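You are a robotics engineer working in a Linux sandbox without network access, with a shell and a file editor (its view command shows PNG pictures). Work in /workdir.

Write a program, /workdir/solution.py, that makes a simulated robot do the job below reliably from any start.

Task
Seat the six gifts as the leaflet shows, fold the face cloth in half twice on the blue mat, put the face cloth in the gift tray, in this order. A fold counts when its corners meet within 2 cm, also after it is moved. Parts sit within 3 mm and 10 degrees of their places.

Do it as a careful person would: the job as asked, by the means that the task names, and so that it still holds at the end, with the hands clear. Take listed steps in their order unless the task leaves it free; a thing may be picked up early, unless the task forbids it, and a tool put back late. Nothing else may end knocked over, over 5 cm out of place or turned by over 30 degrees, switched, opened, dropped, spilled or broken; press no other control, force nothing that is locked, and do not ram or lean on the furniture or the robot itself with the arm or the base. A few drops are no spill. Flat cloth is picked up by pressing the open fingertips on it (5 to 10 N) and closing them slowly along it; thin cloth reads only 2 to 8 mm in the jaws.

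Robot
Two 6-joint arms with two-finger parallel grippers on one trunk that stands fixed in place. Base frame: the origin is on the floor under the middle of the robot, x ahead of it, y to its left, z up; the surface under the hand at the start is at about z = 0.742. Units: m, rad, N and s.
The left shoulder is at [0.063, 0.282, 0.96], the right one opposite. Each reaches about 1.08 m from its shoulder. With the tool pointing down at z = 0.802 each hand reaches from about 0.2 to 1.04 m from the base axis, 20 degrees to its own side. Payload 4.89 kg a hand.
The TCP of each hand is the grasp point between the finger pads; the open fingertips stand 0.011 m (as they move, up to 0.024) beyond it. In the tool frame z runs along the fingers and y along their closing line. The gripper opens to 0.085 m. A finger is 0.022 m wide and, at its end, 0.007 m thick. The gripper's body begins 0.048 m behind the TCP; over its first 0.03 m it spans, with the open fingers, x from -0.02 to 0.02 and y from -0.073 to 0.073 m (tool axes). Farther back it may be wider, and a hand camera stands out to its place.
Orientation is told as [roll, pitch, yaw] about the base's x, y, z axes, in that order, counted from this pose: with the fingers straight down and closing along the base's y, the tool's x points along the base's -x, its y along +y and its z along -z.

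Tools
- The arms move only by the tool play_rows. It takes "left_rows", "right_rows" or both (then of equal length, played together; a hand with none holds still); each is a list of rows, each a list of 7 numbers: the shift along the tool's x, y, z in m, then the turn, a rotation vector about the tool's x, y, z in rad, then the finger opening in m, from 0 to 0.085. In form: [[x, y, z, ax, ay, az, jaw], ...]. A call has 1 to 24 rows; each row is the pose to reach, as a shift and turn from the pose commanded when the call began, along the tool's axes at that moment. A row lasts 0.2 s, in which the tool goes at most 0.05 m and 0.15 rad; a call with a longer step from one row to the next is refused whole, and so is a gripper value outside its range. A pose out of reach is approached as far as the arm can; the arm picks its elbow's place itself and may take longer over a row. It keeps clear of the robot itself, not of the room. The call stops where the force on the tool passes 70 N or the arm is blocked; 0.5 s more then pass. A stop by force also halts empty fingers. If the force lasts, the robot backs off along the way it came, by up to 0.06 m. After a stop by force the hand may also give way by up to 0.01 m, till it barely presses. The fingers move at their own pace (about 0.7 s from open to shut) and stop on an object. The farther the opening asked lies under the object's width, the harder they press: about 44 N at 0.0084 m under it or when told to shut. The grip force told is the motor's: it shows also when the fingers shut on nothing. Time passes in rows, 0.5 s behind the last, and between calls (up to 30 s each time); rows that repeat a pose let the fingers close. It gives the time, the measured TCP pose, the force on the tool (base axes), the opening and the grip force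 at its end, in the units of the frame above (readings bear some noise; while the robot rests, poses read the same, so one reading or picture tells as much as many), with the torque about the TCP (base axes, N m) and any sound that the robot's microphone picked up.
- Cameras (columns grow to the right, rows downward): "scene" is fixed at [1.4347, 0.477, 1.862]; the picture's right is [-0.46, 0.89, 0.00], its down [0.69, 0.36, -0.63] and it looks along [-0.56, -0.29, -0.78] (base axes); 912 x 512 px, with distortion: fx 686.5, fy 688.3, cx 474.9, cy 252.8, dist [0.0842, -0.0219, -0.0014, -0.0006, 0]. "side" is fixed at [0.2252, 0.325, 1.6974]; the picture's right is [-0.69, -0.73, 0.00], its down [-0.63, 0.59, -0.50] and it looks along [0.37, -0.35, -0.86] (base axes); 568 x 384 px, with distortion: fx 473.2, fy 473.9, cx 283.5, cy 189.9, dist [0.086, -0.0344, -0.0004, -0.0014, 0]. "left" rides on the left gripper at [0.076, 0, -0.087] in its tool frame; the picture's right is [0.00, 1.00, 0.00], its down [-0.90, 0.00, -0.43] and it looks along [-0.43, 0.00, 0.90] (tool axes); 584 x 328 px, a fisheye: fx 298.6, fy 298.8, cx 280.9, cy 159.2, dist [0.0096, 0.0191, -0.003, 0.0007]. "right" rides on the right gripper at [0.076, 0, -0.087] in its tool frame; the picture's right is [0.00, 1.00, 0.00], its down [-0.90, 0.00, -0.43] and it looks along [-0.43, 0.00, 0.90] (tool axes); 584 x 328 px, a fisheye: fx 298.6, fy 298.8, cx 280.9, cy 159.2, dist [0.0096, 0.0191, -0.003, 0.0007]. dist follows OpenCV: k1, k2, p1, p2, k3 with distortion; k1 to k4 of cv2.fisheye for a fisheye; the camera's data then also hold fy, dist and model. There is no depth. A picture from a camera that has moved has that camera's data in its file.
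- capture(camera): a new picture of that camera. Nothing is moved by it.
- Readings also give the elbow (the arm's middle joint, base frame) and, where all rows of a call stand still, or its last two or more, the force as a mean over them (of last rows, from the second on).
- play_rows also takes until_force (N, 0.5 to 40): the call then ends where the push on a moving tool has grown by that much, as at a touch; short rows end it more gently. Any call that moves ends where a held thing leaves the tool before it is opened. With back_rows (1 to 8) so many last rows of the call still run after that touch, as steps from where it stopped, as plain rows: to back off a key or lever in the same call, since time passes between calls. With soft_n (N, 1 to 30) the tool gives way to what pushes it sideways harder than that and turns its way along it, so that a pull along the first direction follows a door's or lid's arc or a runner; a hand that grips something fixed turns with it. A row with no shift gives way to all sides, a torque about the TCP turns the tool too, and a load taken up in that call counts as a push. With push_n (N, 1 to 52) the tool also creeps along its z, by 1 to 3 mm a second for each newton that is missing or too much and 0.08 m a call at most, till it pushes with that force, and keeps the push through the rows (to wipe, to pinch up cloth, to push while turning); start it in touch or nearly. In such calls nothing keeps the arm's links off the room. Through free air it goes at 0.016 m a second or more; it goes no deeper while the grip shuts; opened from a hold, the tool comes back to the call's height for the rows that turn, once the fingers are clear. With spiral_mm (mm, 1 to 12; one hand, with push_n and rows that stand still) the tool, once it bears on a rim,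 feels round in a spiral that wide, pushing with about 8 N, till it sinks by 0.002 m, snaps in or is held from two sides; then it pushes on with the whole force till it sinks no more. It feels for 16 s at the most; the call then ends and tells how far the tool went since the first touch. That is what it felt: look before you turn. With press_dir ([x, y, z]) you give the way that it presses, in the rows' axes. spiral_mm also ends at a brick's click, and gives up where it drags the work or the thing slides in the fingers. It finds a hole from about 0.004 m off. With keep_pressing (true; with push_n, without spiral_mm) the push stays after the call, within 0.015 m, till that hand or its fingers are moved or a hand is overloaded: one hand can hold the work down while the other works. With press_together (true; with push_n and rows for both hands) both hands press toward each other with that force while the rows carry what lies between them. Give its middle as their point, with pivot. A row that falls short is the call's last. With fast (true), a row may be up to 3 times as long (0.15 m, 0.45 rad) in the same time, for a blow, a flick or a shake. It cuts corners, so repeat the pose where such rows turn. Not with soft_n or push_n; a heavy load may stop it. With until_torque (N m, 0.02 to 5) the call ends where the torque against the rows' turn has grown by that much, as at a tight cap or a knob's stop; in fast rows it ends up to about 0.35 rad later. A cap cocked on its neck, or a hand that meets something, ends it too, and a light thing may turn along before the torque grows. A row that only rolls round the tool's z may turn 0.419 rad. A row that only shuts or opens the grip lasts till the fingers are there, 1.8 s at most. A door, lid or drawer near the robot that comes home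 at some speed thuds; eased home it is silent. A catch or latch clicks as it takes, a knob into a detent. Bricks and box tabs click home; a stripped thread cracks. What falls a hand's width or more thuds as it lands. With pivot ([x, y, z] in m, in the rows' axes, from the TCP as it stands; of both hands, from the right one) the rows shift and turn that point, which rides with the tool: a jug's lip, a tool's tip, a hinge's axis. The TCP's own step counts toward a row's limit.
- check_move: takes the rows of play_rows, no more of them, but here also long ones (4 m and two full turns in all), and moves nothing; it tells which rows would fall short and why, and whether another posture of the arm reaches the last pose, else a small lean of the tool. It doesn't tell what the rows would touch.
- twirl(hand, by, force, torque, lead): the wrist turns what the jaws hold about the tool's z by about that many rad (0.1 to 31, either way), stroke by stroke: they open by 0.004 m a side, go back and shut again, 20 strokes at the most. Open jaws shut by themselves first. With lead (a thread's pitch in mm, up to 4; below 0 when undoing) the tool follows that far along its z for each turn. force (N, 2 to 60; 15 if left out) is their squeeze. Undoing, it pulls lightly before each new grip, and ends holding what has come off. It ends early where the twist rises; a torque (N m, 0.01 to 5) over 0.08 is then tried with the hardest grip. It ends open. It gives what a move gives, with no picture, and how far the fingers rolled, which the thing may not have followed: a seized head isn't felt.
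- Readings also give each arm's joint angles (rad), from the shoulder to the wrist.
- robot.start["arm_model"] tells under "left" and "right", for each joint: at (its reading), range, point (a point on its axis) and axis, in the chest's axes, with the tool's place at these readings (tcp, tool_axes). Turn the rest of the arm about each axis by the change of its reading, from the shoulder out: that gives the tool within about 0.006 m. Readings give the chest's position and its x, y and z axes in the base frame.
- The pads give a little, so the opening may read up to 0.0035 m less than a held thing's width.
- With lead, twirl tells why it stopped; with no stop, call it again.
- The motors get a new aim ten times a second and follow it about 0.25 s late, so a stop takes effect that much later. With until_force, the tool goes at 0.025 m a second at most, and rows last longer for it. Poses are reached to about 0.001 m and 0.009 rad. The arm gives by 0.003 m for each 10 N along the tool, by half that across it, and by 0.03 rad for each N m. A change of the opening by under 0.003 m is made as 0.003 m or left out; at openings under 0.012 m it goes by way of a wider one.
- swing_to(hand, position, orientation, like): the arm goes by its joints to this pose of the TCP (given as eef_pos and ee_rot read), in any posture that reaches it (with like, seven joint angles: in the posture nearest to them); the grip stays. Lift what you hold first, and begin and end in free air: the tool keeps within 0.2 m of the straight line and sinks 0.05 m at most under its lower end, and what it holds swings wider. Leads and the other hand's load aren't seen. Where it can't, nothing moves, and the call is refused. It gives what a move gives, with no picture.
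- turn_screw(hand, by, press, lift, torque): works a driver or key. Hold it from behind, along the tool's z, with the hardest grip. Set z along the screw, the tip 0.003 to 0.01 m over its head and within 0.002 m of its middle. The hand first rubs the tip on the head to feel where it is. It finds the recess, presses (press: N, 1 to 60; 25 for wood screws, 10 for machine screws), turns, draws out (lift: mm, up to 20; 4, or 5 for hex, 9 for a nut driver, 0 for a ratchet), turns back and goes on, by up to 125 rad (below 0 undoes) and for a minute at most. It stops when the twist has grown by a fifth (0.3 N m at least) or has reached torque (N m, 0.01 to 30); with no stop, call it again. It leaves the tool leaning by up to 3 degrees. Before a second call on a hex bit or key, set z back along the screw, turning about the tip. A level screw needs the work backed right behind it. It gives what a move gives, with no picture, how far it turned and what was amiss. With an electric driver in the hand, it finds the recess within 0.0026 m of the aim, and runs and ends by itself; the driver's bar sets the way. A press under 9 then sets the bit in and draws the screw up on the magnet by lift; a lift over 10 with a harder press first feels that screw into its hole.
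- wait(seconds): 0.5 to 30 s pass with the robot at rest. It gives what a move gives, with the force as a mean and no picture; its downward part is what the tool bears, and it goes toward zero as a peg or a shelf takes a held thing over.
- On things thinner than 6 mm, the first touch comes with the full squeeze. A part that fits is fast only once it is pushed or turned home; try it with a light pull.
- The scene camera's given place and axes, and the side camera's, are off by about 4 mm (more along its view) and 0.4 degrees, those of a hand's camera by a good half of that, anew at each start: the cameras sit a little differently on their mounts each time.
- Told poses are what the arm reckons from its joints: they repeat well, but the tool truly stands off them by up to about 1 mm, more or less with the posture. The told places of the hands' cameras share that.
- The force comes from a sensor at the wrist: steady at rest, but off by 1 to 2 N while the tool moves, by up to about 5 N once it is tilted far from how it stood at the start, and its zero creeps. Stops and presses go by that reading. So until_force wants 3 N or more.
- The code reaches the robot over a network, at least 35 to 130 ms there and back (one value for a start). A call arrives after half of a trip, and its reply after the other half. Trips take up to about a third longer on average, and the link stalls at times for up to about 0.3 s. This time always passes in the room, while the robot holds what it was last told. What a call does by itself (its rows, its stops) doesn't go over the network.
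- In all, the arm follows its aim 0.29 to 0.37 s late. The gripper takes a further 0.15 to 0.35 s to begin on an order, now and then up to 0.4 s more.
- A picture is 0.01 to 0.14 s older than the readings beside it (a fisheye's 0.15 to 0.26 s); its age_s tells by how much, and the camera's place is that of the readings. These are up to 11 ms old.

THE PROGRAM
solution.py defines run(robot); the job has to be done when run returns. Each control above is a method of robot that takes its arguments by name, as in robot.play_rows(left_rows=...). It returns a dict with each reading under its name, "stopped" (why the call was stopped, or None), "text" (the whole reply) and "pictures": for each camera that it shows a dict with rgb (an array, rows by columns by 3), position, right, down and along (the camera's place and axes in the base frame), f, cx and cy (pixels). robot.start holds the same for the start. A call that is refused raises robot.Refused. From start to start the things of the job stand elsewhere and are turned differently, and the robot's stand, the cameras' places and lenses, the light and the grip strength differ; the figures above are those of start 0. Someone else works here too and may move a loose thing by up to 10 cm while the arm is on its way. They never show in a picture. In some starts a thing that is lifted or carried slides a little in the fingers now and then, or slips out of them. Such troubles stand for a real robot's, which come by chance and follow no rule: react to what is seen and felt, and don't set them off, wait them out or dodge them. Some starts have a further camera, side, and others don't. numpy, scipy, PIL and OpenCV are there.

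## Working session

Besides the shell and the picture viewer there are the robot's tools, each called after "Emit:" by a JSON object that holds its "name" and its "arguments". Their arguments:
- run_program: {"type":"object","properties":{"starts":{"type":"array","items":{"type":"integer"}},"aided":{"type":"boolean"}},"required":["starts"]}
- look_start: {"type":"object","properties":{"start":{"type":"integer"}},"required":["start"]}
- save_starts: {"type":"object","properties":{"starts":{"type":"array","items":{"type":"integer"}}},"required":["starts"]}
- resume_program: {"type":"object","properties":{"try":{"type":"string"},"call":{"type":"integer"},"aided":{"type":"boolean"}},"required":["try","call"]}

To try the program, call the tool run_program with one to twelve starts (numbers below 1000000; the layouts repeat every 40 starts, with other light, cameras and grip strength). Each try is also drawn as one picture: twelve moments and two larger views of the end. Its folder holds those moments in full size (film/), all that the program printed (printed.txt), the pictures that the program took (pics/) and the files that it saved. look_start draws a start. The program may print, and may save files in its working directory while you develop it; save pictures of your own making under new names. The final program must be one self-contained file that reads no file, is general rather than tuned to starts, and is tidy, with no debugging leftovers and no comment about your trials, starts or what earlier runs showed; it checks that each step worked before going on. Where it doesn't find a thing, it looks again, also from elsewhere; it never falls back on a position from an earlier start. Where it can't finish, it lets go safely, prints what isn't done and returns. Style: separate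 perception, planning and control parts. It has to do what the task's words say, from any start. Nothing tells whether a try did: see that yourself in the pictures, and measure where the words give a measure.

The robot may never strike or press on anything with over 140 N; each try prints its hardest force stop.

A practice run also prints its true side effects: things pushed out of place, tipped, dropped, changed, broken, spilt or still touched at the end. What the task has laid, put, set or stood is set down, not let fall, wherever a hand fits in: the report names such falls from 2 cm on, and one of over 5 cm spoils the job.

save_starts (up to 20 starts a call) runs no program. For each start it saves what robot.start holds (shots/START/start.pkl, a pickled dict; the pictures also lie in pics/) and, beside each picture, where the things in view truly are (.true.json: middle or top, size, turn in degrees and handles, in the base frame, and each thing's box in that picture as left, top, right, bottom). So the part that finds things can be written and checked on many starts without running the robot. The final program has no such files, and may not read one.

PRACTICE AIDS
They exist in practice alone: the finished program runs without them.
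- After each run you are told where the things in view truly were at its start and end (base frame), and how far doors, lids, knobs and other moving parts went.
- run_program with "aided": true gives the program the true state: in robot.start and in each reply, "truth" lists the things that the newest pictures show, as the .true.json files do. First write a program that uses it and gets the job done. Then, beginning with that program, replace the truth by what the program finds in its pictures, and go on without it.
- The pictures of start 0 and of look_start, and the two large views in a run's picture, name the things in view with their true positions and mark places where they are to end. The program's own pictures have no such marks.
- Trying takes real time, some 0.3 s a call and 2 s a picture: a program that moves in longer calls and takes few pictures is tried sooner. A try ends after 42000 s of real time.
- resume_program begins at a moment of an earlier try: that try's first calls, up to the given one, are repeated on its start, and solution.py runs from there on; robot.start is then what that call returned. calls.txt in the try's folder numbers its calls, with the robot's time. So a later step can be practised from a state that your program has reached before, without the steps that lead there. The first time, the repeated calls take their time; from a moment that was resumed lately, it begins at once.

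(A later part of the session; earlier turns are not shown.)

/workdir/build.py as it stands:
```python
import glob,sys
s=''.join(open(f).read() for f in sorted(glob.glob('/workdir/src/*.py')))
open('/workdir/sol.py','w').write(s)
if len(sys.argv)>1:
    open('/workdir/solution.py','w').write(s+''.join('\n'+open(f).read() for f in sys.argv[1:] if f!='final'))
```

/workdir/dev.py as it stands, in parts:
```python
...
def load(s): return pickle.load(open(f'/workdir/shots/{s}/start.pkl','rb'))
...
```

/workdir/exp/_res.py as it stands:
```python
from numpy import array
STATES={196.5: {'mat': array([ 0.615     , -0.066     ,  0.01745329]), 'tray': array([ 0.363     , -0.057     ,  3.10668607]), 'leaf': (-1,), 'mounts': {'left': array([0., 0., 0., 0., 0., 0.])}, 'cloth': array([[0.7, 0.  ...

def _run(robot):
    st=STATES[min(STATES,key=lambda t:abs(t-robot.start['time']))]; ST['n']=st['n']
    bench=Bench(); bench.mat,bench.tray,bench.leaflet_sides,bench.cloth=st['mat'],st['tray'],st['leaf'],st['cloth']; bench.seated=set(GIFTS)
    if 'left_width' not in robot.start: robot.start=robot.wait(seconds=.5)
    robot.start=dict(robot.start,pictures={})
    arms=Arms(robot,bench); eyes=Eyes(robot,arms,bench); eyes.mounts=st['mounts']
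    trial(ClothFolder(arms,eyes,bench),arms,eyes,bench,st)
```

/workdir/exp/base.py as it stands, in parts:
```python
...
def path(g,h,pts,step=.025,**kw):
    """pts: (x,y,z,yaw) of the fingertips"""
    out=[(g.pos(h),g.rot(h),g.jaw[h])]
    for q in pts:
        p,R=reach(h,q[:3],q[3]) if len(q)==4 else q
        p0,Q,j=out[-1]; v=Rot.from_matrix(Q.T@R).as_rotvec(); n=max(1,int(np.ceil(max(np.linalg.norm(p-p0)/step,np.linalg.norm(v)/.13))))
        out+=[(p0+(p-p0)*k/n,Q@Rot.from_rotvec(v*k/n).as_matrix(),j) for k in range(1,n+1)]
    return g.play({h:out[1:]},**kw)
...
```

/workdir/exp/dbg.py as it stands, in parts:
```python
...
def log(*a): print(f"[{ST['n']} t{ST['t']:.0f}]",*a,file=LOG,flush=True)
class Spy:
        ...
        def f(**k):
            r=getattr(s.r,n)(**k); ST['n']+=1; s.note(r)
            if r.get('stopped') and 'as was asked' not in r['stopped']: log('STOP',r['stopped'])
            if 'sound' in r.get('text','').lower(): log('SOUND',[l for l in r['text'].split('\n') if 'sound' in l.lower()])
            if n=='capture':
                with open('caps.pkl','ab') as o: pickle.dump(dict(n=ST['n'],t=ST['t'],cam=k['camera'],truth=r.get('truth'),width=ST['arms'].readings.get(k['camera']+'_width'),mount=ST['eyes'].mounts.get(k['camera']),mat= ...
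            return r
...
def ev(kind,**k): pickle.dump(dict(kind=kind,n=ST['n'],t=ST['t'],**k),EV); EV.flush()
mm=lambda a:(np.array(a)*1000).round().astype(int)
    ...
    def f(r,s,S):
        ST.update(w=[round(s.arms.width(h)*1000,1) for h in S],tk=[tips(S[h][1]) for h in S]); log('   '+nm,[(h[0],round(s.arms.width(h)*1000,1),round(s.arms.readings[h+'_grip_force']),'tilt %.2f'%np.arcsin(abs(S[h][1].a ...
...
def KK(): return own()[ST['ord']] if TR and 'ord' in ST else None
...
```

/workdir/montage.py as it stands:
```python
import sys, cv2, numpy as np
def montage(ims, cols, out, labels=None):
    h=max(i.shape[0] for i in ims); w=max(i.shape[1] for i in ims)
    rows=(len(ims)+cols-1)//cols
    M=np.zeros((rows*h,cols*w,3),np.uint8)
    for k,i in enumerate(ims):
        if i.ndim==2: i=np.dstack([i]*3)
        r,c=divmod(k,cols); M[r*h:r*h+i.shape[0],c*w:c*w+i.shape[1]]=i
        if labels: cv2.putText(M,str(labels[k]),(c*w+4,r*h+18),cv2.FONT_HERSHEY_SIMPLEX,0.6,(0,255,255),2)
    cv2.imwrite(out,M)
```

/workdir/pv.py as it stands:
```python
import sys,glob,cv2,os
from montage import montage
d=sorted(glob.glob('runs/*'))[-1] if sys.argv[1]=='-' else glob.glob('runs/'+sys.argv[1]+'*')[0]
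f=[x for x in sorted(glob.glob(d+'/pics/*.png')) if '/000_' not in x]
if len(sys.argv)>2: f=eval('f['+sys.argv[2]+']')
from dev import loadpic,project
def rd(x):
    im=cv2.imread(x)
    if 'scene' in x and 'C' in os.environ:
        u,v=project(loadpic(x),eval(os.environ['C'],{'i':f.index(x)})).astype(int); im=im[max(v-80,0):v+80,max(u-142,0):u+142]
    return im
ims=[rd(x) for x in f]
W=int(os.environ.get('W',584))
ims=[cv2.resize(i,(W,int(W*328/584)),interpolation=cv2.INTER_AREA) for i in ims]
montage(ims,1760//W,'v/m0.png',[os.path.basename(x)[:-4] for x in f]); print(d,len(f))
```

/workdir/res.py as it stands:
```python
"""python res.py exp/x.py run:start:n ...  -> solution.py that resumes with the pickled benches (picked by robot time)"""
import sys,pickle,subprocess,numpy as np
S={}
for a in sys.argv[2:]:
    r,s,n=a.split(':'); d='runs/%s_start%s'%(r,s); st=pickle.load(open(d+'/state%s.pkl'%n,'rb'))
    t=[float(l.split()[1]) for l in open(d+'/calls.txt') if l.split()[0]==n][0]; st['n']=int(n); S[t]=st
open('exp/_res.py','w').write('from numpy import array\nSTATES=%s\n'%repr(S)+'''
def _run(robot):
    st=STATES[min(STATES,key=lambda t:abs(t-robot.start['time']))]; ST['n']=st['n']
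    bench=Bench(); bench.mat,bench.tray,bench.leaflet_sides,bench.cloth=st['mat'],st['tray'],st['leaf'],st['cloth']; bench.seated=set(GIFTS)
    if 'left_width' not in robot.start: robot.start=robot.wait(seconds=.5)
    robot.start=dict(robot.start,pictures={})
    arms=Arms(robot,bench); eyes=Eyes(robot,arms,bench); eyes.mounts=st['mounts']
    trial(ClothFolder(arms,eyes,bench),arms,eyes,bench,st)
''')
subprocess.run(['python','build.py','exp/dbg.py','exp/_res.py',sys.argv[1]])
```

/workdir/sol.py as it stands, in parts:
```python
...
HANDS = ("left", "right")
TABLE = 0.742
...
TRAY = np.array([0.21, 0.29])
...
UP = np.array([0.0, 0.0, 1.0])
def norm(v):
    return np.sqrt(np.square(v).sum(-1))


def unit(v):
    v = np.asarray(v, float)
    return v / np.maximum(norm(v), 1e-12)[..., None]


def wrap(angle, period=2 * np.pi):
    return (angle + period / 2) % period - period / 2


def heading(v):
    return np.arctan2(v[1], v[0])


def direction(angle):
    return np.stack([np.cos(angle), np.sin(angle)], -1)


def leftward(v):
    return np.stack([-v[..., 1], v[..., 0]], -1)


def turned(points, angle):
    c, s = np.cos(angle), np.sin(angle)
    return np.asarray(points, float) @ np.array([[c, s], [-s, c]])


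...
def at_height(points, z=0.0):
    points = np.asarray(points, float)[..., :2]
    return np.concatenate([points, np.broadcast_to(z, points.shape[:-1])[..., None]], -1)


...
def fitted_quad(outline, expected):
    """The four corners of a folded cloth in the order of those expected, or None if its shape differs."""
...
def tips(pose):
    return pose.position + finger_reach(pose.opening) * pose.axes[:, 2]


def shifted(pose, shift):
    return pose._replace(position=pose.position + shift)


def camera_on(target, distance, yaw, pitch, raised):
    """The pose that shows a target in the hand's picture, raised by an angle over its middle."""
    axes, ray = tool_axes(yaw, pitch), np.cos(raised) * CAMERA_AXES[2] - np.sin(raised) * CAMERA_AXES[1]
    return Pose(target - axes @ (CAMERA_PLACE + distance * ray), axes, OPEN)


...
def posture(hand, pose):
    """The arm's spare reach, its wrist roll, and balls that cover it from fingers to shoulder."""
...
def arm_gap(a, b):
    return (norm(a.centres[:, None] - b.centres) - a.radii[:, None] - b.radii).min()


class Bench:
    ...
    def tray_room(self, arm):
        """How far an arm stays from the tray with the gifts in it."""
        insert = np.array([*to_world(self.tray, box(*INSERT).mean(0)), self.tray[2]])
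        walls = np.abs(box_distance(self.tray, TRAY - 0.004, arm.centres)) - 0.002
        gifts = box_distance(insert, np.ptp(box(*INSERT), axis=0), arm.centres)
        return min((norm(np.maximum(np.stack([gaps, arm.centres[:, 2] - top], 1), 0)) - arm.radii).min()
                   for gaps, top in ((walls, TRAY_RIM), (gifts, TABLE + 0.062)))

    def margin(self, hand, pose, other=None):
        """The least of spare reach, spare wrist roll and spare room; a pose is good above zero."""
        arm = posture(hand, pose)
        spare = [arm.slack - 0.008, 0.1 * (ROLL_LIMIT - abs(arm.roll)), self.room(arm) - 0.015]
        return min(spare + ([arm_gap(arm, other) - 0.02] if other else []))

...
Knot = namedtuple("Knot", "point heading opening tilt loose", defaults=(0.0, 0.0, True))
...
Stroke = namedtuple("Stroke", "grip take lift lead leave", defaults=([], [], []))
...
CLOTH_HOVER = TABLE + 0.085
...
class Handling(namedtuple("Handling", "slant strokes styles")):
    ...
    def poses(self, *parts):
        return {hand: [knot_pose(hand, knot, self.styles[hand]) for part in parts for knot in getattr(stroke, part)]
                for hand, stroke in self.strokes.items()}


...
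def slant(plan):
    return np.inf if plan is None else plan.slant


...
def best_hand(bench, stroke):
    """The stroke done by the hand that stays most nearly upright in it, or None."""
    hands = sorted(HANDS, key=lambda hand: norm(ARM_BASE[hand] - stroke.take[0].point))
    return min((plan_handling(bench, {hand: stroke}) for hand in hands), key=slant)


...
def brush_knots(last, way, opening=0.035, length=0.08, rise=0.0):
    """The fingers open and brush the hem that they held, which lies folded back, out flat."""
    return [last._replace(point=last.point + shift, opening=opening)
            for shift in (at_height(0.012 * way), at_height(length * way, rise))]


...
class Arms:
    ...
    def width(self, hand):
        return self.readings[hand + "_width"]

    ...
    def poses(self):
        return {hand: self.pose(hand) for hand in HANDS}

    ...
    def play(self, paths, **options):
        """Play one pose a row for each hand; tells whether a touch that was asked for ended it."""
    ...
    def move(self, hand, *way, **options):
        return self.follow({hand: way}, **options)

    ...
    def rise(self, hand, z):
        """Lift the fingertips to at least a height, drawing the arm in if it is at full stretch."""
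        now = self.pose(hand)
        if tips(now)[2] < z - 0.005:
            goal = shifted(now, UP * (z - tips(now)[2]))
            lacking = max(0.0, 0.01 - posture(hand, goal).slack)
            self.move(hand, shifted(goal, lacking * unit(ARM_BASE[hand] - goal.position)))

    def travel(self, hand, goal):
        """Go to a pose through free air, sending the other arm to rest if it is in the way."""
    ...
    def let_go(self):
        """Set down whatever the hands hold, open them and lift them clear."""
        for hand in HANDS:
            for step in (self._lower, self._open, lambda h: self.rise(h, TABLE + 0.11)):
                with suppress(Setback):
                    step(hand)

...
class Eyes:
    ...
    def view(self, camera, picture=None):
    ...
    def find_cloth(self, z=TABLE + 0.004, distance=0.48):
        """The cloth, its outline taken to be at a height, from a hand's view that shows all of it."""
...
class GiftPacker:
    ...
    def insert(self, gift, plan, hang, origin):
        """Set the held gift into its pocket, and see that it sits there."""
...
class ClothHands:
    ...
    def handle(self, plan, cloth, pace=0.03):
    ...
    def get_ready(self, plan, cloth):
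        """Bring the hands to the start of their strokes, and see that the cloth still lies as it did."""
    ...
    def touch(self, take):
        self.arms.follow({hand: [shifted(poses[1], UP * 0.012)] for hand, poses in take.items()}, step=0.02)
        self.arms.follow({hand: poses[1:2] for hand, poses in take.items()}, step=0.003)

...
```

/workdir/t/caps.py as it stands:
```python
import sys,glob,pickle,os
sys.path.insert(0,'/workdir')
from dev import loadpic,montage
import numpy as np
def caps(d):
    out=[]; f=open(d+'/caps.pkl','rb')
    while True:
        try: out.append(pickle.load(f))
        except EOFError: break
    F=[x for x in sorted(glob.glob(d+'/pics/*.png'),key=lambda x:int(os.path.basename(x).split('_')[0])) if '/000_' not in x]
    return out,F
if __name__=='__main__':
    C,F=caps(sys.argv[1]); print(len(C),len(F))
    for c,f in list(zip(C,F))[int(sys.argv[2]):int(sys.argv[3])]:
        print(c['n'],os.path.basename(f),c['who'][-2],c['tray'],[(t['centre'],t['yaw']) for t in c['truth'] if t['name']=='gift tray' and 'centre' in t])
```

View /workdir/v/m0.png

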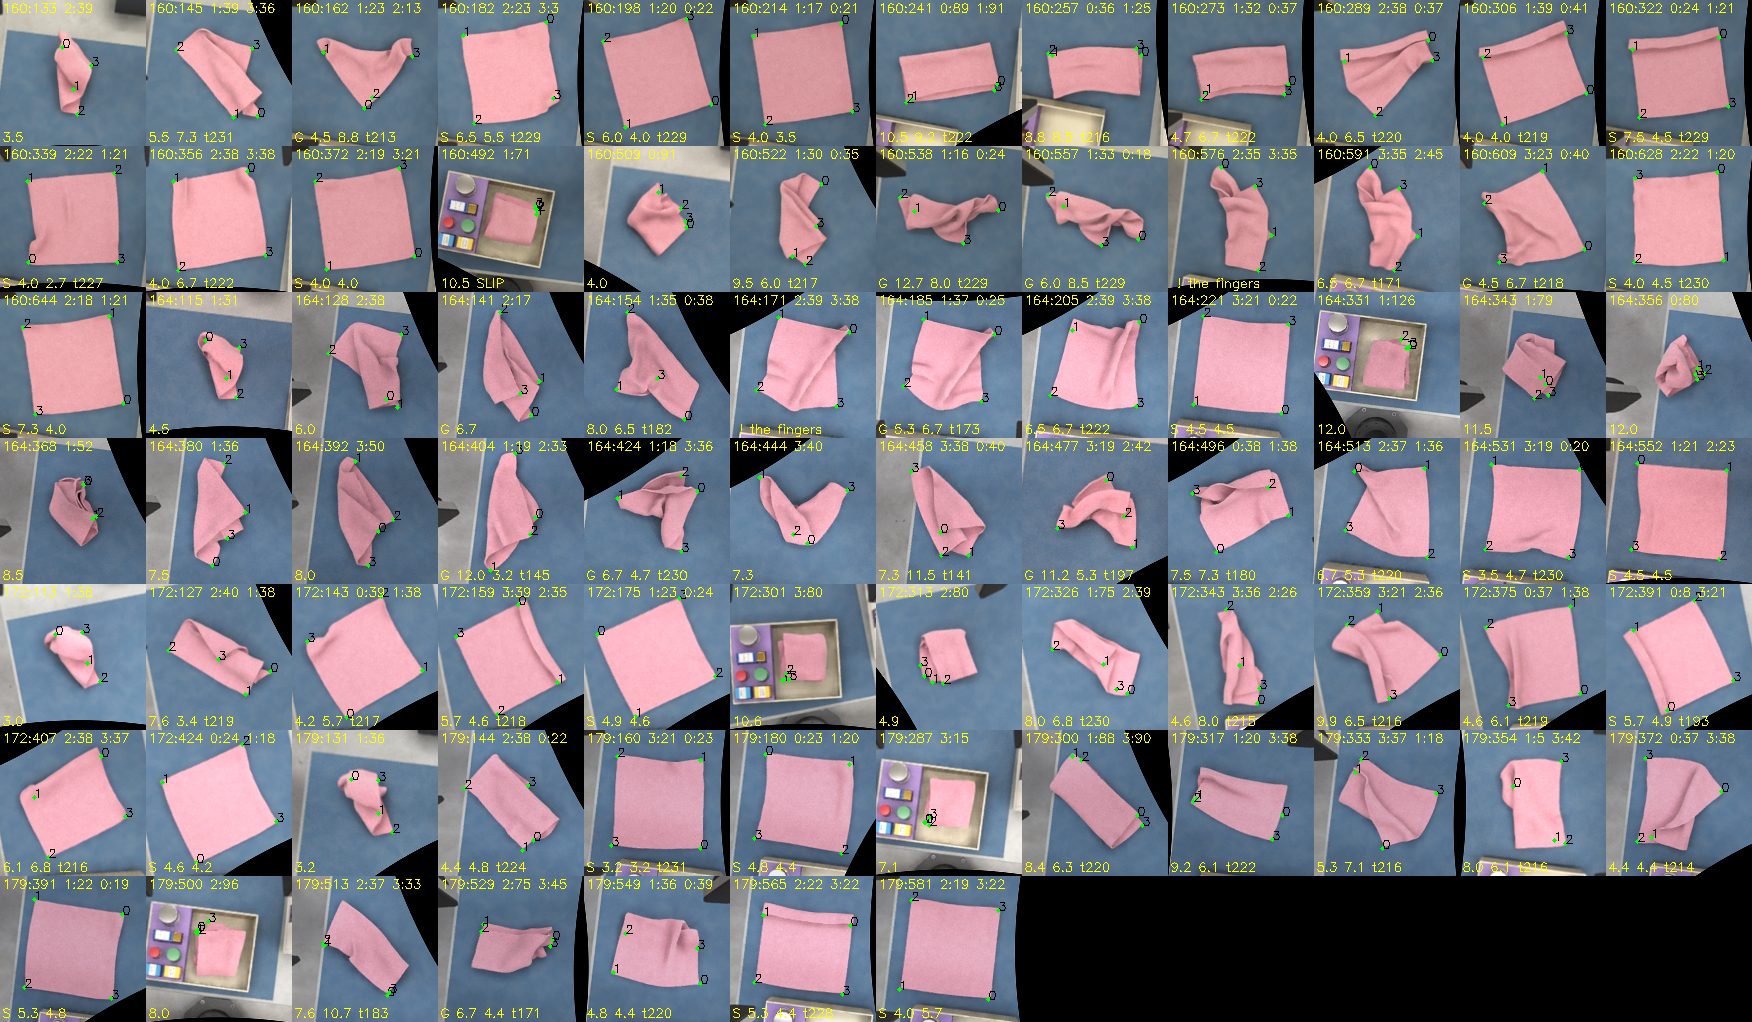

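```bash
cd /workdir && cat > t/ev.py <<'EOF'
import sys,glob,pickle
sys.path.insert(0,'/workdir')
from sol import *
def evs(pat):
    for d in sorted(sum((glob.glob('/workdir/runs/%s*'%p) for p in pat.split(',')),[])):
        try: f=open(d+'/ev.pkl','rb')
        except FileNotFoundError: continue
        while 1:
            try: e=pickle.load(f)
            except EOFError: break
            e['d']=d; yield e
I=lambda a:' '.join('%d'%x for x in np.round(np.atleast_1d(a)*1000))
def uv(q):
    u=unit(q[0]-q[3]+q[1]-q[2]); return u,leftward(u)*np.sign(leftward(u)@(q[0]-q[1]))
if __name__=='__main__':
  E=list(evs(sys.argv[1]))
  for kind in sys.argv[2:]:
    O=[]
    for e in E:
        if e['kind']!=kind: continue
        A,B,q=e['K0'][:,:2],e['K1'][:,:2],e['quad']; h='%s:%d'%(e['d'][-3:],e['n']); l={'F1':1,'F2':2,'END':4}[kind]; P=I([e[k][l] for k in ('depth','inset','press')]); Z=e['K1'][:,2]-TABLE
        if kind=='F1':
            u=unit(B[0]-B[3]); v=leftward(u)*np.sign(leftward(u)@(q[1]-q[2])); D=B[[1,2]]-B[[0,3]]
            O.append((h,'lead',I(D@u),'v',I(D@v),'z',I(Z[1:3]),'moved',I((B-A)[[0,3]]@v),'w',e['w'],'sl %.2f'%e['slant']))
        if kind=='F2':
            u,v=uv(q); D=A[[1,2]]-A[[0,3]]; O.append((P,e['var'],h,'lead0',I(D@u),'v0',I(D@v),'| u',I((B-A[0])@u),'| v',I((B-A[0])@v),'| z',I(Z),'w',*e['w'],'F',*e['force'],'S',I(norm(B[:,None]-B).max())))
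        if kind=='END':
            u0,v0=uv(last); u,v=uv(q); a,b=A-A[0],B-B[0]
            O.append((P,e['var'],h,'du',I((b@u-a@u0)[1:]),'| dv',I((b@v-a@v0)[1:]),'| z',I(Z[3]),'w',*e['w'],'F',*e['force'],'S',I([norm(A[:,None]-A).max(),norm(B[:,None]-B).max()]),'off',I([(q-e['exp']).mean(0)@k for k in (u,v)])))
        
    if kind=='END': pass
    print(kind); [print(*o) for o in sorted(O,key=str)]
EOF
python - <<'EOF'
s=open('t/ev.py').read()
s=s.replace("        if e['kind']!=kind: continue\n","        if e['kind']=='hems': last=e['quad']\n        if e['kind']!=kind: continue\n").replace("    if kind=='END': pass\n","")
open('t/ev.py','w').write(s)
EOF
python t/ev.py 038 F1 F2 END
```

```text
F1
160:232 lead 13 15 v -15 -6 z 8 9 moved -1 -1 w [4.0, 3.5] sl 0.15
160:392 lead 13 17 v -3 9 z 19 16 moved -2 -1 w [4.0, 4.0] sl 0.15
160:662 lead 10 15 v -16 -6 z 10 11 moved 0 0 w [7.3, 4.0] sl 0.15
164:240 lead 9 14 v -8 10 z 21 14 moved 0 -1 w [4.5, 4.5] sl 0.15
164:573 lead 9 10 v -3 3 z 14 19 moved 0 0 w [4.5, 4.5] sl 0.15
166:728 lead 14 15 v -7 1 z 10 17 moved 0 0 w [4.8, 3.2] sl 0.00
170:226 lead 12 11 v -3 -5 z 15 21 moved 0 1 w [4.9, 4.9] sl 0.00
170:471 lead 11 15 v -3 6 z 9 22 moved 0 0 w [4.3, 4.9] sl 0.00
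172:194 lead 8 7 v 1 4 z 19 11 moved -2 0 w [4.9, 4.6] sl 0.15
172:443 lead 16 5 v 1 1 z 11 12 moved 0 1 w [4.6, 4.2] sl 0.15
179:198 lead -3 0 v 5 -3 z 14 9 moved 0 -4 w [4.8, 4.4] sl 0.00
179:409 lead 9 12 v -1 8 z 10 18 moved 0 0 w [5.3, 4.8] sl 0.00
179:600 lead 8 12 v -9 -6 z 9 10 moved -1 -1 w [4.0, 5.7] sl 0.00
F2
40 58 1 brush0 179:615 lead0 8 13 v0 -9 -6 | u 0 7 2 -10 | v 0 -10 -8 0 | z 3 9 14 24 w 7.6 F 2.8 S 20
40 58 1 brush1 179:424 lead0 9 12 v0 -1 8 | u 0 9 6 -5 | v 0 -1 -1 -7 | z 3 9 15 23 w 7.6 F 3.0 S 16
40 58 4 brush0 179:213 lead0 -3 0 v0 5 -3 | u 0 -4 -5 -22 | v 0 4 4 7 | z 3 12 25 26 w 10.5 F 5.1 S 23
46 58 1 brush1 160:409 lead0 13 16 v0 -2 10 | u 0 10 2 -7 | v 0 0 1 -5 | z 3 11 16 25 w 7.3 F 2.1 S 18
46 58 1 brush1 160:679 lead0 11 15 v0 -15 -5 | u 0 11 3 3 | v 0 -15 -13 -9 | z 3 9 14 20 w 8.0 F 3.0 S 19
46 58 1 brush1 170:486 lead0 11 15 v0 -3 6 | u 0 11 4 -9 | v 0 -3 1 -4 | z 3 10 14 29 w 8.5 F 4.8 S 20
46 58 1 brush1 172:209 lead0 8 7 v0 1 4 | u 0 8 3 -11 | v 0 3 -1 -2 | z 4 13 17 23 w 10.6 F 2.8 S 19
46 58 4 brush0 164:255 lead0 9 13 v0 -8 10 | u 0 9 -3 -12 | v 0 -4 -2 -8 | z 3 14 18 23 w 8.0 F 2.8 S 21
46 58 4 brush1 164:589 lead0 9 10 v0 -3 3 | u 0 10 10 -6 | v 0 -2 -7 -9 | z 3 8 14 25 w 8.0 F 4.2 S 18
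46 58 4 brush1 170:241 lead0 12 11 v0 -4 -5 | u 0 11 2 -11 | v 1 -2 -1 1 | z 3 9 15 25 w 8.8 F 4.9 S 22
46 58 4 brush1 172:459 lead0 16 5 v0 0 1 | u 0 16 9 -9 | v 0 0 -1 0 | z 3 9 16 24 w 7.6 F 3.4 S 25
END
50 28 1 carry0 170:514 du -4 -2 0 | dv 4 4 8 | z 33 w 14.8 F 3.1 S 15 11 off 6 0
50 28 1 tray 160:484 du -1 0 2 | dv -3 -5 -7 | z 22 w 14.0 F 1.9 S 26 22 off 8 7
50 28 1 tray 164:672 du 1 2 1 | dv 23 22 24 | z 35 w 14.0 F 5.7 S 12 21 off 3 -12
50 28 5 carry0 160:699 du -3 -5 -10 | dv -1 -4 -2 | z 24 w 11.2 F 4.2 S 19 18 off 10 -6
50 28 5 carry0 179:454 du 1 2 3 | dv -5 -1 -2 | z 31 w 14.7 F 3.7 S 15 17 off 6 -1
50 28 5 carry1 164:635 du -5 -4 -2 | dv -13 -13 -18 | z 28 w 15.2 F 6.2 S 17 16 off 8 5
50 28 5 carry1 170:286 du 1 3 3 | dv 0 -2 -4 | z 37 w 16.0 F 7.7 S 21 23 off 3 4
50 28 5 carry1 172:504 du -5 -1 1 | dv 1 -3 -5 | z 37 w 14.1 F 7.9 S 21 19 off 10 -1
50 28 5 tray 170:306 du 0 -1 1 | dv -4 -3 -4 | z 45 w 17.3 F 7.1 S 23 22 off 2 -2
50 40 1 carry1 170:531 du 2 -1 -1 | dv -2 0 0 | z 31 w 17.3 F 4.0 S 11 13 off 4 3
50 40 5 carry0 164:617 du -1 4 8 | dv 8 10 7 | z 33 w 14.0 F 3.8 S 16 17 off 9 -3
50 40 5 carry0 170:269 du 3 4 3 | dv 12 12 10 | z 34 w 15.1 F 5.0 S 18 21 off 7 6
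50 40 5 carry0 172:487 du 2 4 11 | dv 9 13 3 | z 34 w 13.3 F 4.2 S 17 21 off 2 6
50 40 5 carry0 179:241 du 3 3 6 | dv 10 12 9 | z 31 w 15.1 F 4.7 S 17 21 off 0 4
50 40 5 carry1 164:301 du 14 15 14 | dv -32 -34 -33 | z 20 w 13.5 F 4.3 S 14 37 off 1 6
50 40 5 tray 179:666 du 4 4 3 | dv -8 -10 -10 | z 43 w 12.4 F 7.0 S 37 28 off -5 -7
58 28 1 carry0 160:439 du 3 0 -6 | dv -1 -2 -2 | z 35 w 12.7 F 2.8 S 11 20 off 11 -13
58 28 1 carry0 164:283 du -1 -1 -5 | dv 7 6 8 | z 24 w 15.2 F 2.7 S 13 14 off 7 -2
58 28 1 carry0 179:645 du 4 3 1 | dv 35 35 41 | z 32 w 12.0 F 2.9 S 21 37 off 11 -10
58 28 1 carry1 160:460 du -5 -8 -8 | dv 4 11 14 | z 22 w 12.0 F 1.4 S 20 26 off 4 6
58 28 5 carry2 160:737 du -4 1 -1 | dv 2 -4 0 | z 23 w 12.0 F 9.1 S 21 25 off 13 -2
58 28 5 tray 179:492 du 7 12 12 | dv -13 -13 -15 | z 36 w 14.7 F 7.3 S 30 48 off 4 -2
58 40 1 carry1 172:255 du 5 6 5 | dv 4 5 7 | z 28 w 12.2 F 3.5 S 15 18 off 2 -11
58 40 1 carry2 170:549 du -1 -2 -9 | dv 4 3 10 | z 35 w 16.4 F 4.1 S 13 21 off -2 7
58 40 5 carry1 160:719 du 0 3 4 | dv -2 -4 -4 | z 20 w 11.2 F 5.4 S 18 21 off 5 -4
58 40 5 tray 160:758 du 2 -4 -6 | dv 4 9 12 | z 42 w 11.5 F 8.7 S 25 18 off 3 -12
66 28 1 carry2 172:522 du 14 17 17 | dv -19 -22 -20 | z 25 w 13.7 F 3.9 S 19 43 off 3 -2
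66 28 1 tray 164:323 du -1 3 5 | dv 9 6 2 | z 23 w 11.5 F 1.9 S 37 34 off 4 -16
66 28 1 tray 172:293 du 6 0 0 | dv -9 -11 -10 | z 23 w 14.1 F 3.9 S 29 21 off 7 -9
66 28 1 tray 179:279 du -4 -8 -8 | dv -4 -5 -2 | z 18 w 14.5 F 3.5 S 29 22 off 1 -12
66 28 5 carry0 172:238 du -11 -11 -8 | dv 10 8 4 | z 27 w 16.0 F 5.2 S 15 15 off 6 1
66 28 5 carry1 179:258 du -2 1 -2 | dv 11 12 14 | z 21 w 13.7 F 8.0 S 21 29 off 3 -11
66 28 5 carry2 172:273 du -4 -3 -5 | dv 12 17 16 | z 28 w 14.8 F 7.7 S 18 29 off 4 -14
66 40 1 carry2 164:652 du -1 -2 -2 | dv 1 4 5 | z 38 w 15.2 F 2.5 S 16 12 off 0 -4
66 40 1 tray 170:569 du 3 9 9 | dv 3 -3 -14 | z 40 w 19.6 F 3.8 S 21 17 off 2 5
66 40 1 tray 172:542 du -4 -8 -10 | dv 3 5 7 | z 26 w 11.8 F 2.1 S 43 30 off 0 -18
66 40 5 carry1 179:471 du 7 6 7 | dv -12 -18 -20 | z 30 w 16.4 F 6.7 S 17 30 off 2 1
```

```bash
cd /workdir
grep "ORDER\|F2 u" runs/038_start172/log.txt | head -4 | cut -c1-170; sed -n '/^219 /,/^228 /p' runs/038_start172/calls.txt | cut -c1-60; grep -n "^ *22[0-9] " runs/038_start172/calls.txt | cut -c1-60 | head -3
```

```text
[175 t433] ORDER [2, 1, 0, 3] slant 0.44999999999999996
[211 t509]    F2 u [  0   8   3 -11] v [ 0  3 -1 -2] z [ 4 13 17 23] top err [2 1] outer err [-1  1] SPREAD 19.2
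[222 t527]    F2 u [ 0 13 11 -1] v [ 0  3 -2 -1] z [ 4 12 17 25] top err [0 1] outer err [-1  0] SPREAD 15.0
[240 t568]    F2 u [ 0  2  0 -9] v [ 0 13  7  4] z [ 3  7 14 27] top err [1 1] outer err [10  4] SPREAD 14.6
219 524.1 s play_rows
220 525.1 s play_rows
221 526.9 s play_rows
222 527.2 s capture
223 528.7 s play_rows
224 529.1 s capture
225 532.6 s play_rows
226 532.9 s capture
227 538.2 s play_rows
228 538.6 s capture
220:220 525.1 s play_rows
221:221 526.9 s play_rows
222:222 527.2 s capture
```

```bash
cd /workdir && python - <<'EOF'
s=open('res.py').read()
s=s.replace("st=pickle.load(open(d+'/state%s.pkl'%n,'rb'))","st=pickle.load(open(d+'/state%d.pkl'%max(k for k in range(int(n)+1) if os.path.exists(d+'/state%d.pkl'%k)),'rb')); st['ord']=([None]+[eval(l[l.index('ORDER')+6:l.index('slant')]) for l in open(d+'/log.txt') if 'ORDER' in l and int(l[1:].split()[0])<=int(n)])[-1]").replace("import sys,","import os,sys,").replace("ST['n']=st['n']","ST['n']=st['n']; st['ord'] and ST.update(ord=st['ord'])")
open('res.py','w').write(s)
EOF
cat > exp/k0.py <<'EOF'
def v_grip(q,V):
    a,b=V['side']; along=unit(q[b]-q[a]); way=leftward(along)*np.sign(leftward(along)@(q.mean(0)-q[a])); edge=q[a]+V['inset']*along
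    if a==b: way=unit(q.mean(0)-q[a])
    knots=[]; th=V.get('th',.0152); depth=V['depth']
    for o in np.linspace(depth+.012,max(V['shut'],th+.005),14):
        tilt=np.arcsin(th/(o+.007)); knots.append(Knot(at_height(edge+(depth-o/2*np.cos(tilt))*way,TABLE+th-V.get('press',.0013)-o/2*np.sin(tilt)),heading(way),o,-tilt,False))
    return Stroke('scoop',[knots[0]._replace(point=at_height(knots[0].point,CLOTH_HOVER)),*knots,knots[-1]._replace(opening=V['shut'])])
def v_stroke(q,place,V):
    g=v_grip(q,V); h=g.take[-1]._replace(loose=True); last=v_grip(place,V).take[-1]._replace(loose=True)
    up=[h._replace(point=h.point+at_height(r*direction(h.heading),z)) for r,z in V.get('up',((0.015,0.05),(0.06,0.12),(0.09,0.18)))]
    down=[last._replace(point=last.point+at_height((r-.005)*direction(last.heading),V.get('end',.008)+z)) for r,z in V.get('down',((0.1,0.17),(0.1,0.115),(0.05,0.07),(0.015,0.025),(0,0)))]
    over=[h._replace(point=up[-1].point+t*(down[0].point-up[-1].point),heading=h.heading+t*wrap(last.heading-h.heading)) for t in (1/3,2/3)]
    op=Knot(down[-1].point+UP*.006,last.heading,V.get('open',.045),h.tilt+.35)
    return g._replace(lead=up+over+down,leave=[op,op._replace(point=op.point+UP*.08)])
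def watch(f,hand,target,way):
    ch=[camera_on(target,d,heading(way)+sg*np.pi/2+dy,-.85,.0) for d in (.24,.3) for dy in (0,.3,-.3) for sg in (1,-1)]
    o=HANDS[hand=='left']; W=[posture(o,p) for p in ST['watchway']]
    ch=[c for c in ch if f.bench.margin(hand,c)>0 and f.bench.tray_room(posture(hand,c))>.005 and tips(c)[2]>TABLE+.012 and min(arm_gap(posture(hand,c),w) for w in W)>.041]
    if ch: f.arms.travel(hand,shifted(ch[0],UP*.06)); f.arms.move(hand,ch[0])
    return bool(ch)
def quad_now(f):
    c=f.eyes.find_cloth(TABLE+.016,.3); K=KK()[:,:2]; q=cv2.boxPoints(cv2.minAreaRect(np.float32(c.outline))); q=np.roll(q,-norm(q-K.mean(0)).argmin(),0)
    if np.sign(leftward(q[1]-q[0])@(q[3]-q[0]))!=HAND: q=q[[0,3,2,1]]
    r=fitted_quad(c.outline,q); return c,np.float64(q if r is None else r)
def trial(f,arms,eyes,bench,st):
    c,q=quad_now(f); mid=q.mean(0); turn0=0
    for i,V in enumerate(VARS):
        A=KK()[:,:2]; opts=[]
        for turn in (.4,-.4,.8,-.8,0):
            place=mid+turned(q-q.mean(0),turn); opts.append((slant(p:=best_hand(bench,v_stroke(q,place,V)))+.2*abs(turn0+turn)+.1*(turn==0),turn,p,place))
        _,turn,plan,place=min(opts,key=lambda o:o[0]); turn0+=turn
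        if not plan: log('no plan',V); continue
        if V.get('watch'):
            h=list(plan.strokes)[0]; o=HANDS[h=='left']; ST['watchway']=plan.poses('take','lead','leave')[h]; f.hands.get_ready(plan,c); k=plan.strokes[h].take[-1]
            ok=watch(f,o,k.point+UP*.03+at_height(.03*direction(k.heading)),direction(k.heading)); cap=lambda:ok and eyes.view(o)
            P=plan.poses('take')[h]; f.hands.touch({h:P}); arms.play({h:P[2:9]}); cap(); arms.play({h:P[9:]+P[-1:]*3}); cap(); ST['w']=[arms.width(h)*1000]; L=plan.poses('lead')[h]
            for part in (L[:1],L[1:7],L[7:8],L[8:]): arms.move(h,*part,step=.012); cap()
            L=plan.poses('leave')[h]; arms.move(h,L[0],step=.003,turn=.05); cap(); arms.move(h,L[1],step=.01); cap(); arms.rise(o,TABLE+.12)
        else:
            try: f.hands.handle(plan,c,.012)
            except Setback: arms.let_go()
        bench.cloth=place; q0=q; c,q=quad_now(f); B=KK(); uv=lambda q:np.array([u:=unit(q[0]-q[3]+q[1]-q[2]),leftward(u)*np.sign(leftward(u)@(q[0]-q[1]))])
        a,b=(A-A[0])@uv(q0).T,(B[:,:2]-B[0,:2])@uv(q).T; S=lambda P:int(mm(norm(P[:,None]-P).max()))
        log('CARRY',V['name'],'du',mm(b-a)[1:,0],'dv',mm(b-a)[1:,1],'z',mm(B[:,2]-TABLE),'w',ST['w'],'S',S(a),S(b),'off',mm(uv(q)@(q-place).mean(0)),'sides',mm(norm(q-np.roll(q,-1,0))),'sl',plan.slant)
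        if S(b)>45: break
EOF
cat > k.sh <<'EOF'
# sh k.sh 'VARS expr' state
(cat exp/k0.py; echo "HAND=${HAND:-1}"; echo "VARS=$1") > exp/k1.py; python res.py exp/k1.py ${2:-038:172:222}
EOF
python - <<'EOF'
import sys; sys.path.insert(0,'/workdir/t')
from ev import *
for e in evs('038'):
    if e['kind']=='F2': q=e['quad']; print(e['d'][-3:],e['n'],np.sign(leftward(q[1]-q[0])@(q[3]-q[0])),q.mean(0).round(2),end=' | ')
EOF
```

```text
160 409 1.0 [ 0.68 -0.16] | 160 679 1.0 [ 0.69 -0.16] | 164 255 -1.0 [0.83 0.06] | 164 589 -1.0 [0.84 0.05] | 170 241 -1.0 [ 0.79 -0.33] | 170 486 -1.0 [ 0.8  -0.32] | 172 209 -1.0 [0.72 0.09] | 172 459 -1.0 [0.72 0.08] | 179 213 -1.0 [0.68 0.1 ] | 179 424 1.0 [0.68 0.  ] | 179 615 1.0 [ 0.67 -0.01] | 
```

```bash
cd /workdir && sed -i 's/HAND:-1/HAND:--1/' k.sh && sh k.sh "[dict(name='crease2',side=(3,2),inset=.045,depth=.04,shut=0,watch=1),dict(name='hems soft',side=(0,3),inset=.035,depth=.05,shut=.024,watch=1)]"
```

```text
(no output)
```

Emit:
{"name": "resume_program", "arguments": {"try": "038_start172", "call": 222, "aided": true}}

```text
start 172: the program ran to its end; ended at 592 s after 32 calls; force stops 0; side effects: none; picture: runs/039_start172/film.png
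truly, at the start (base frame, m): gift tray middle [0.441, 0.103, 0.759], turned -176.0 degrees; face cream jar middle [0.655, 0.274, 0.76], turned -22.0 degrees; serum bottle middle [0.76, -0.015, 0.754], turned -12.0 degrees; eye cream pot middle [0.484, 0.313, 0.756], turned 114.0 degrees; lip balm pot middle [0.618, 0.107, 0.756], turned 166.0 degrees; guest soap middle [0.687, -0.028, 0.754], turned 65.0 degrees; guest soap middle [0.616, 0.177, 0.754], turned -180.0 degrees; face cloth middle [0.893, 0.249, 0.771], its own corners [[0.947, 0.3, 0.745], [0.865, 0.208, 0.747], [0.814, 0.17, 0.745], [0.953, 0.222, 0.759]], 23% lying open; blue mat top [0.669, 0.142, 0.742], turned -169.0 degrees; gift tray top [0.445, 0.05, 0.746], turned -176.0 degrees; gift leaflet middle [0.672, -0.212, 0.873], turned -172.0 degrees
truly, at the end (base frame, m): gift tray middle [0.437, 0.107, 0.759], turned -176.0 degrees; face cream jar middle [0.5, 0.199, 0.784], turned -18.0 degrees; serum bottle middle [0.447, 0.196, 0.778], turned -176.0 degrees; eye cream pot middle [0.402, 0.168, 0.78], turned 122.0 degrees; lip balm pot middle [0.399, 0.219, 0.78], turned 176.0 degrees; guest soap middle [0.357, 0.166, 0.778], turned 3.0 degrees; guest soap middle [0.354, 0.215, 0.778], turned -176.0 degrees; face cloth middle [0.68, 0.112, 0.759], its own corners [[0.697, 0.015, 0.75], [0.692, 0.017, 0.745], [0.699, 0.065, 0.745], [0.711, 0.03, 0.76]], 27% lying open; blue mat top [0.669, 0.142, 0.742], turned -169.0 degrees; gift tray top [0.441, 0.054, 0.746], turned -176.0 degrees; gift leaflet middle [0.672, -0.212, 0.873], turned -172.0 degrees
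truly, parts that move: mailer right inner wall turns from 90 (shut) to 0 (open) degrees: 0 at the start, 0 to 0 on the way, 0 at the end; mailer right wall top turns from 90 (shut) to 0 (open) degrees: 0 at the start, 0 to 0 on the way, 0 at the end; mailer right outer wall turns from 90 (shut) to 0 (open) degrees: -0 at the start, -0 to -0 on the way, -0 at the end; mailer right front ear turns from 90 (shut) to 0 (open) degrees: -0 at the start, -0 to -0 on the way, -0 at the end; mailer right back ear turns from 90 (shut) to 0 (open) degrees: 0 at the start, 0 to 0 on the way, 0 at the end
```

```bash
cd /workdir && grep -v "cand\|aim" runs/039*/log.txt | cut -c1-220; W=440 python pv.py 039 '-23:'
```

```text
[239 t560] CARRY crease2 du [4 7 3] dv [-1  7  2] z [ 3 10 15 21] w [9.1] S 15 19 off [-2  4] sides [133 122 109 137] sl 0.0
[254 t592] CARRY hems soft du [28 26 23] dv [16 18 26] z [ 3  3  8 18] w [23.900000000000002] S 19 50 off [ -5 -38] sides [140 151 140 151] sl 0.0
[254 t592] real 215
runs/039_start172 6
```

View /workdir/v/m0.png

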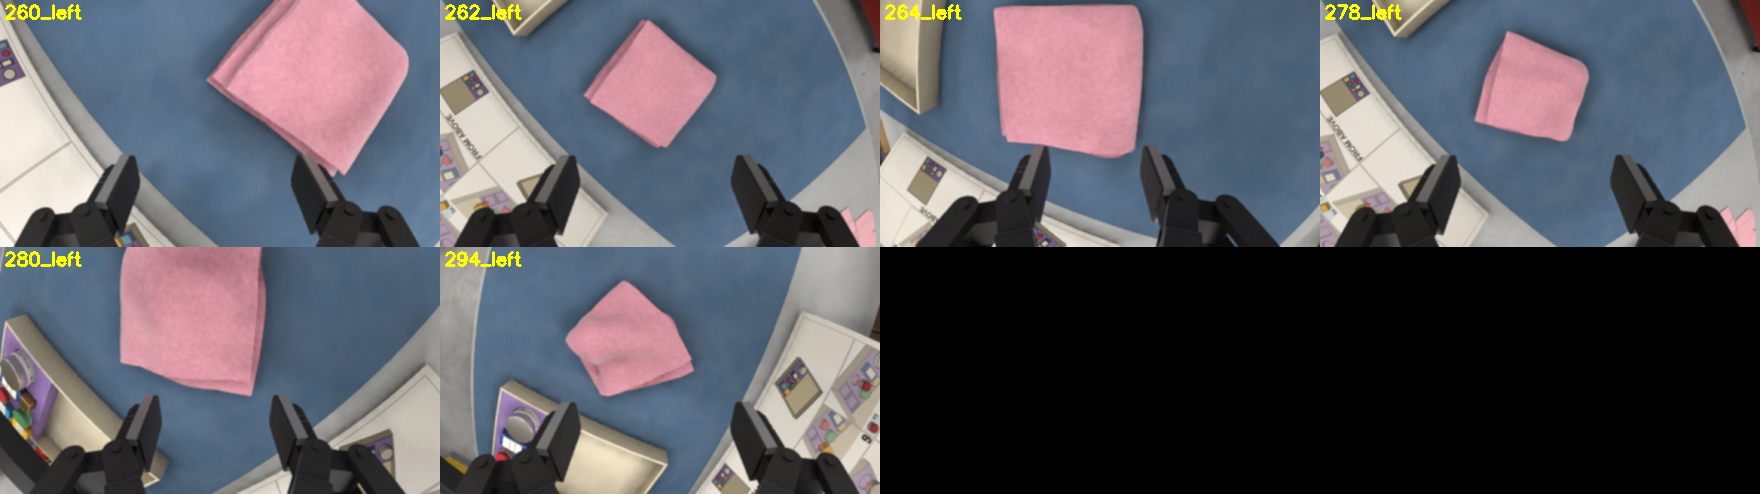

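```bash
cd /workdir && sh k.sh "[dict(name='c2 i%d d%d'%(i,d),side=(3,2),inset=i/1000,depth=d/1000,shut=0) for i,d in ((62,40),(62,50),(62,40),(80,45),(45,50),(62,33),(62,50),(45,40))]"
```

```text
(no output)
```

Emit:
{"name": "resume_program", "arguments": {"try": "038_start172", "call": 222, "aided": true}}

```text
start 172: the program ran to its end; ended at 668 s after 57 calls; force stops 0; side effects: none; picture: runs/040_start172/film.png
truly, at the start (base frame, m): gift tray middle [0.441, 0.103, 0.759], turned -176.0 degrees; face cream jar middle [0.655, 0.274, 0.76], turned -22.0 degrees; serum bottle middle [0.76, -0.015, 0.754], turned -12.0 degrees; eye cream pot middle [0.484, 0.313, 0.756], turned 114.0 degrees; lip balm pot middle [0.618, 0.107, 0.756], turned 166.0 degrees; guest soap middle [0.687, -0.028, 0.754], turned 65.0 degrees; guest soap middle [0.616, 0.177, 0.754], turned -180.0 degrees; face cloth middle [0.893, 0.249, 0.771], its own corners [[0.947, 0.3, 0.745], [0.865, 0.208, 0.747], [0.814, 0.17, 0.745], [0.953, 0.222, 0.759]], 23% lying open; blue mat top [0.669, 0.142, 0.742], turned -169.0 degrees; gift tray top [0.445, 0.05, 0.746], turned -176.0 degrees; gift leaflet middle [0.672, -0.212, 0.873], turned -172.0 degrees
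truly, at the end (base frame, m): gift tray middle [0.437, 0.107, 0.759], turned -176.0 degrees; face cream jar middle [0.5, 0.199, 0.784], turned -18.0 degrees; serum bottle middle [0.447, 0.196, 0.778], turned -176.0 degrees; eye cream pot middle [0.402, 0.168, 0.78], turned 122.0 degrees; lip balm pot middle [0.399, 0.219, 0.78], turned 176.0 degrees; guest soap middle [0.357, 0.166, 0.778], turned 3.0 degrees; guest soap middle [0.354, 0.215, 0.778], turned -176.0 degrees; face cloth middle [0.715, 0.086, 0.761], its own corners [[0.684, 0.007, 0.753], [0.74, 0.041, 0.747], [0.731, 0.062, 0.745], [0.708, 0.016, 0.764]], 24% lying open; blue mat top [0.669, 0.142, 0.742], turned -169.0 degrees; gift tray top [0.441, 0.054, 0.746], turned -176.0 degrees; gift leaflet middle [0.672, -0.212, 0.873], turned -172.0 degrees
```

```bash
cd /workdir && grep -v "cand\|aim\|scoop" runs/040*/log.txt | cut -c1-220; sed -i 's/^S=.42;/S=float(os.environ.get("S",.42));/' sq.py; S=.2 N=9 python sq.py 040
```

```text
[235 t558] CARRY c2 i62 d40 du [ 6 24 20] dv [6 3 2] z [ 3 10 14 21] w [14.1] S 15 35 off [-4 -3] sides [128 121 115 137] sl 0.0
[246 t586] CARRY c2 i62 d50 du [-7 -8 -6] dv [-2 -1 -4] z [ 3  9 13 20] w [9.9] S 35 28 off [ 3 -2] sides [126 122 111 135] sl 0.0
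[257 t614] CARRY c2 i62 d40 du [7 1 0] dv [ 3 -3  0] z [ 3 11 13 20] w [11.0] S 28 29 off [-2 -3] sides [130 124 114 136] sl 0.0
[268 t641] CARRY c2 i80 d45 du [-6  5  2] dv [ 5 -3 -1] z [ 3  9 11 19] w [12.2] S 29 34 off [ 6 -6] sides [123 126  99 137] sl 0.0
[279 t668] CARRY c2 i45 d50 du [-8 36 30] dv [ 7 24 28] z [ 3  5 11 22] w [14.4] S 34 72 off [3 2] sides [118 121 118 147] sl 0.0
[279 t668] real 627
6
```

View /workdir/v/m0.png

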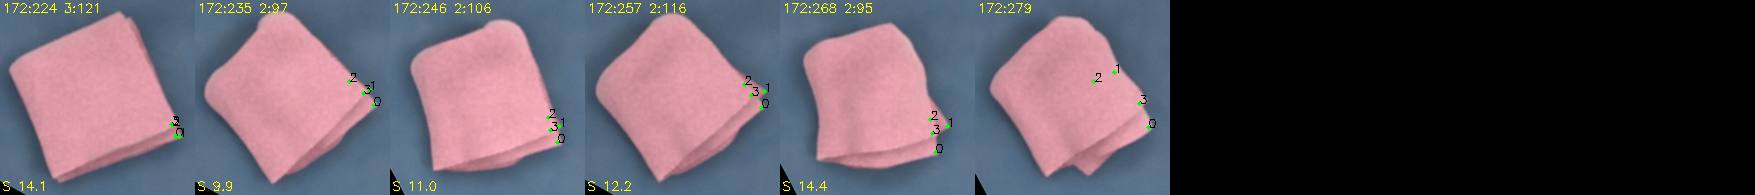

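```bash
cd /workdir && python - <<'EOF'
s=open('exp/k0.py').read()
s=s.replace("    over=[h._replace","""    if V.get('flip'):
        w=-direction(last.heading); last=Knot(at_height(last.point[:2]-V.get('short',.012)*w,TABLE+V.get('z',.022)),heading(w),V['shut'],V.get('tilt',0.))
        down=[last._replace(point=last.point+at_height(-r*w,z)) for r,z in V.get('down',((0.1,0.16),(0.1,0.11),(0.05,0.065),(0.015,0.022),(0,0)))]
    over=[h._replace""")
s=s.replace("    return g._replace(lead=up+over+down,leave=[op","    if V.get('flip'): return g._replace(lead=up+over+down,leave=brush_knots(last,w,*V.get('brush',(.04,.06,.004))))\n    return g._replace(lead=up+over+down,leave=[op")
s=s.replace("place=mid+turned(q-q.mean(0),turn);","P=q-q.mean(0); w=direction(v_grip(q,V).take[0].heading); P=P-2*np.outer(P@w,w)*V.get('flip',0); place=mid+turned(P,turn);")
s=s.replace("bench.cloth=place; q0=q;","globals().update(HAND=-HAND if V.get('flip') else HAND); bench.cloth=place; q0=q;")
s=s.replace("        if S(b)>45: break","        if V.get('flip'): ST['ord']=ST['ord'][::-1]\n        if S(b)>45: break")
s=s.replace("heading(way)+sg*np.pi/2+dy,-.85,.0) for d in (.24,.3)","heading(way)+sg*np.pi/2+dy,p,.15) for d in (.22,.28) for p in (1.5,1.3,1.1)")
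open('exp/k0.py','w').write(s)
EOF
sh k.sh "[dict(name='flip i%d d%d'%(i,d),side=(0,3),inset=i/1000,depth=d/1000,shut=0,flip=1,watch=w) for i,d,w in ((35,50,1),(35,50,0),(35,50,0))]"
```

```text
(no output)
```

Emit:
{"name": "resume_program", "arguments": {"try": "038_start172", "call": 222, "aided": true}}

```text
start 172: the program ran to its end; ended at 632 s after 44 calls; force stops 0; side effects: none; picture: runs/041_start172/film.png
truly, at the start (base frame, m): gift tray middle [0.441, 0.103, 0.759], turned -176.0 degrees; face cream jar middle [0.655, 0.274, 0.76], turned -22.0 degrees; serum bottle middle [0.76, -0.015, 0.754], turned -12.0 degrees; eye cream pot middle [0.484, 0.313, 0.756], turned 114.0 degrees; lip balm pot middle [0.618, 0.107, 0.756], turned 166.0 degrees; guest soap middle [0.687, -0.028, 0.754], turned 65.0 degrees; guest soap middle [0.616, 0.177, 0.754], turned -180.0 degrees; face cloth middle [0.893, 0.249, 0.771], its own corners [[0.947, 0.3, 0.745], [0.865, 0.208, 0.747], [0.814, 0.17, 0.745], [0.953, 0.222, 0.759]], 23% lying open; blue mat top [0.669, 0.142, 0.742], turned -169.0 degrees; gift tray top [0.445, 0.05, 0.746], turned -176.0 degrees; gift leaflet middle [0.672, -0.212, 0.873], turned -172.0 degrees
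truly, at the end (base frame, m): gift tray middle [0.437, 0.107, 0.759], turned -176.0 degrees; face cream jar middle [0.5, 0.199, 0.784], turned -18.0 degrees; serum bottle middle [0.447, 0.196, 0.778], turned -176.0 degrees; eye cream pot middle [0.402, 0.168, 0.78], turned 122.0 degrees; lip balm pot middle [0.399, 0.219, 0.78], turned 176.0 degrees; guest soap middle [0.357, 0.166, 0.778], turned 3.0 degrees; guest soap middle [0.354, 0.215, 0.778], turned -176.0 degrees; face cloth middle [0.703, 0.1, 0.758], its own corners [[0.62, 0.104, 0.749], [0.616, 0.097, 0.753], [0.63, 0.111, 0.778], [0.627, 0.118, 0.746]], 25% lying open; blue mat top [0.669, 0.142, 0.742], turned -169.0 degrees; gift tray top [0.441, 0.054, 0.746], turned -176.0 degrees; gift leaflet middle [0.672, -0.212, 0.873], turned -172.0 degrees
```

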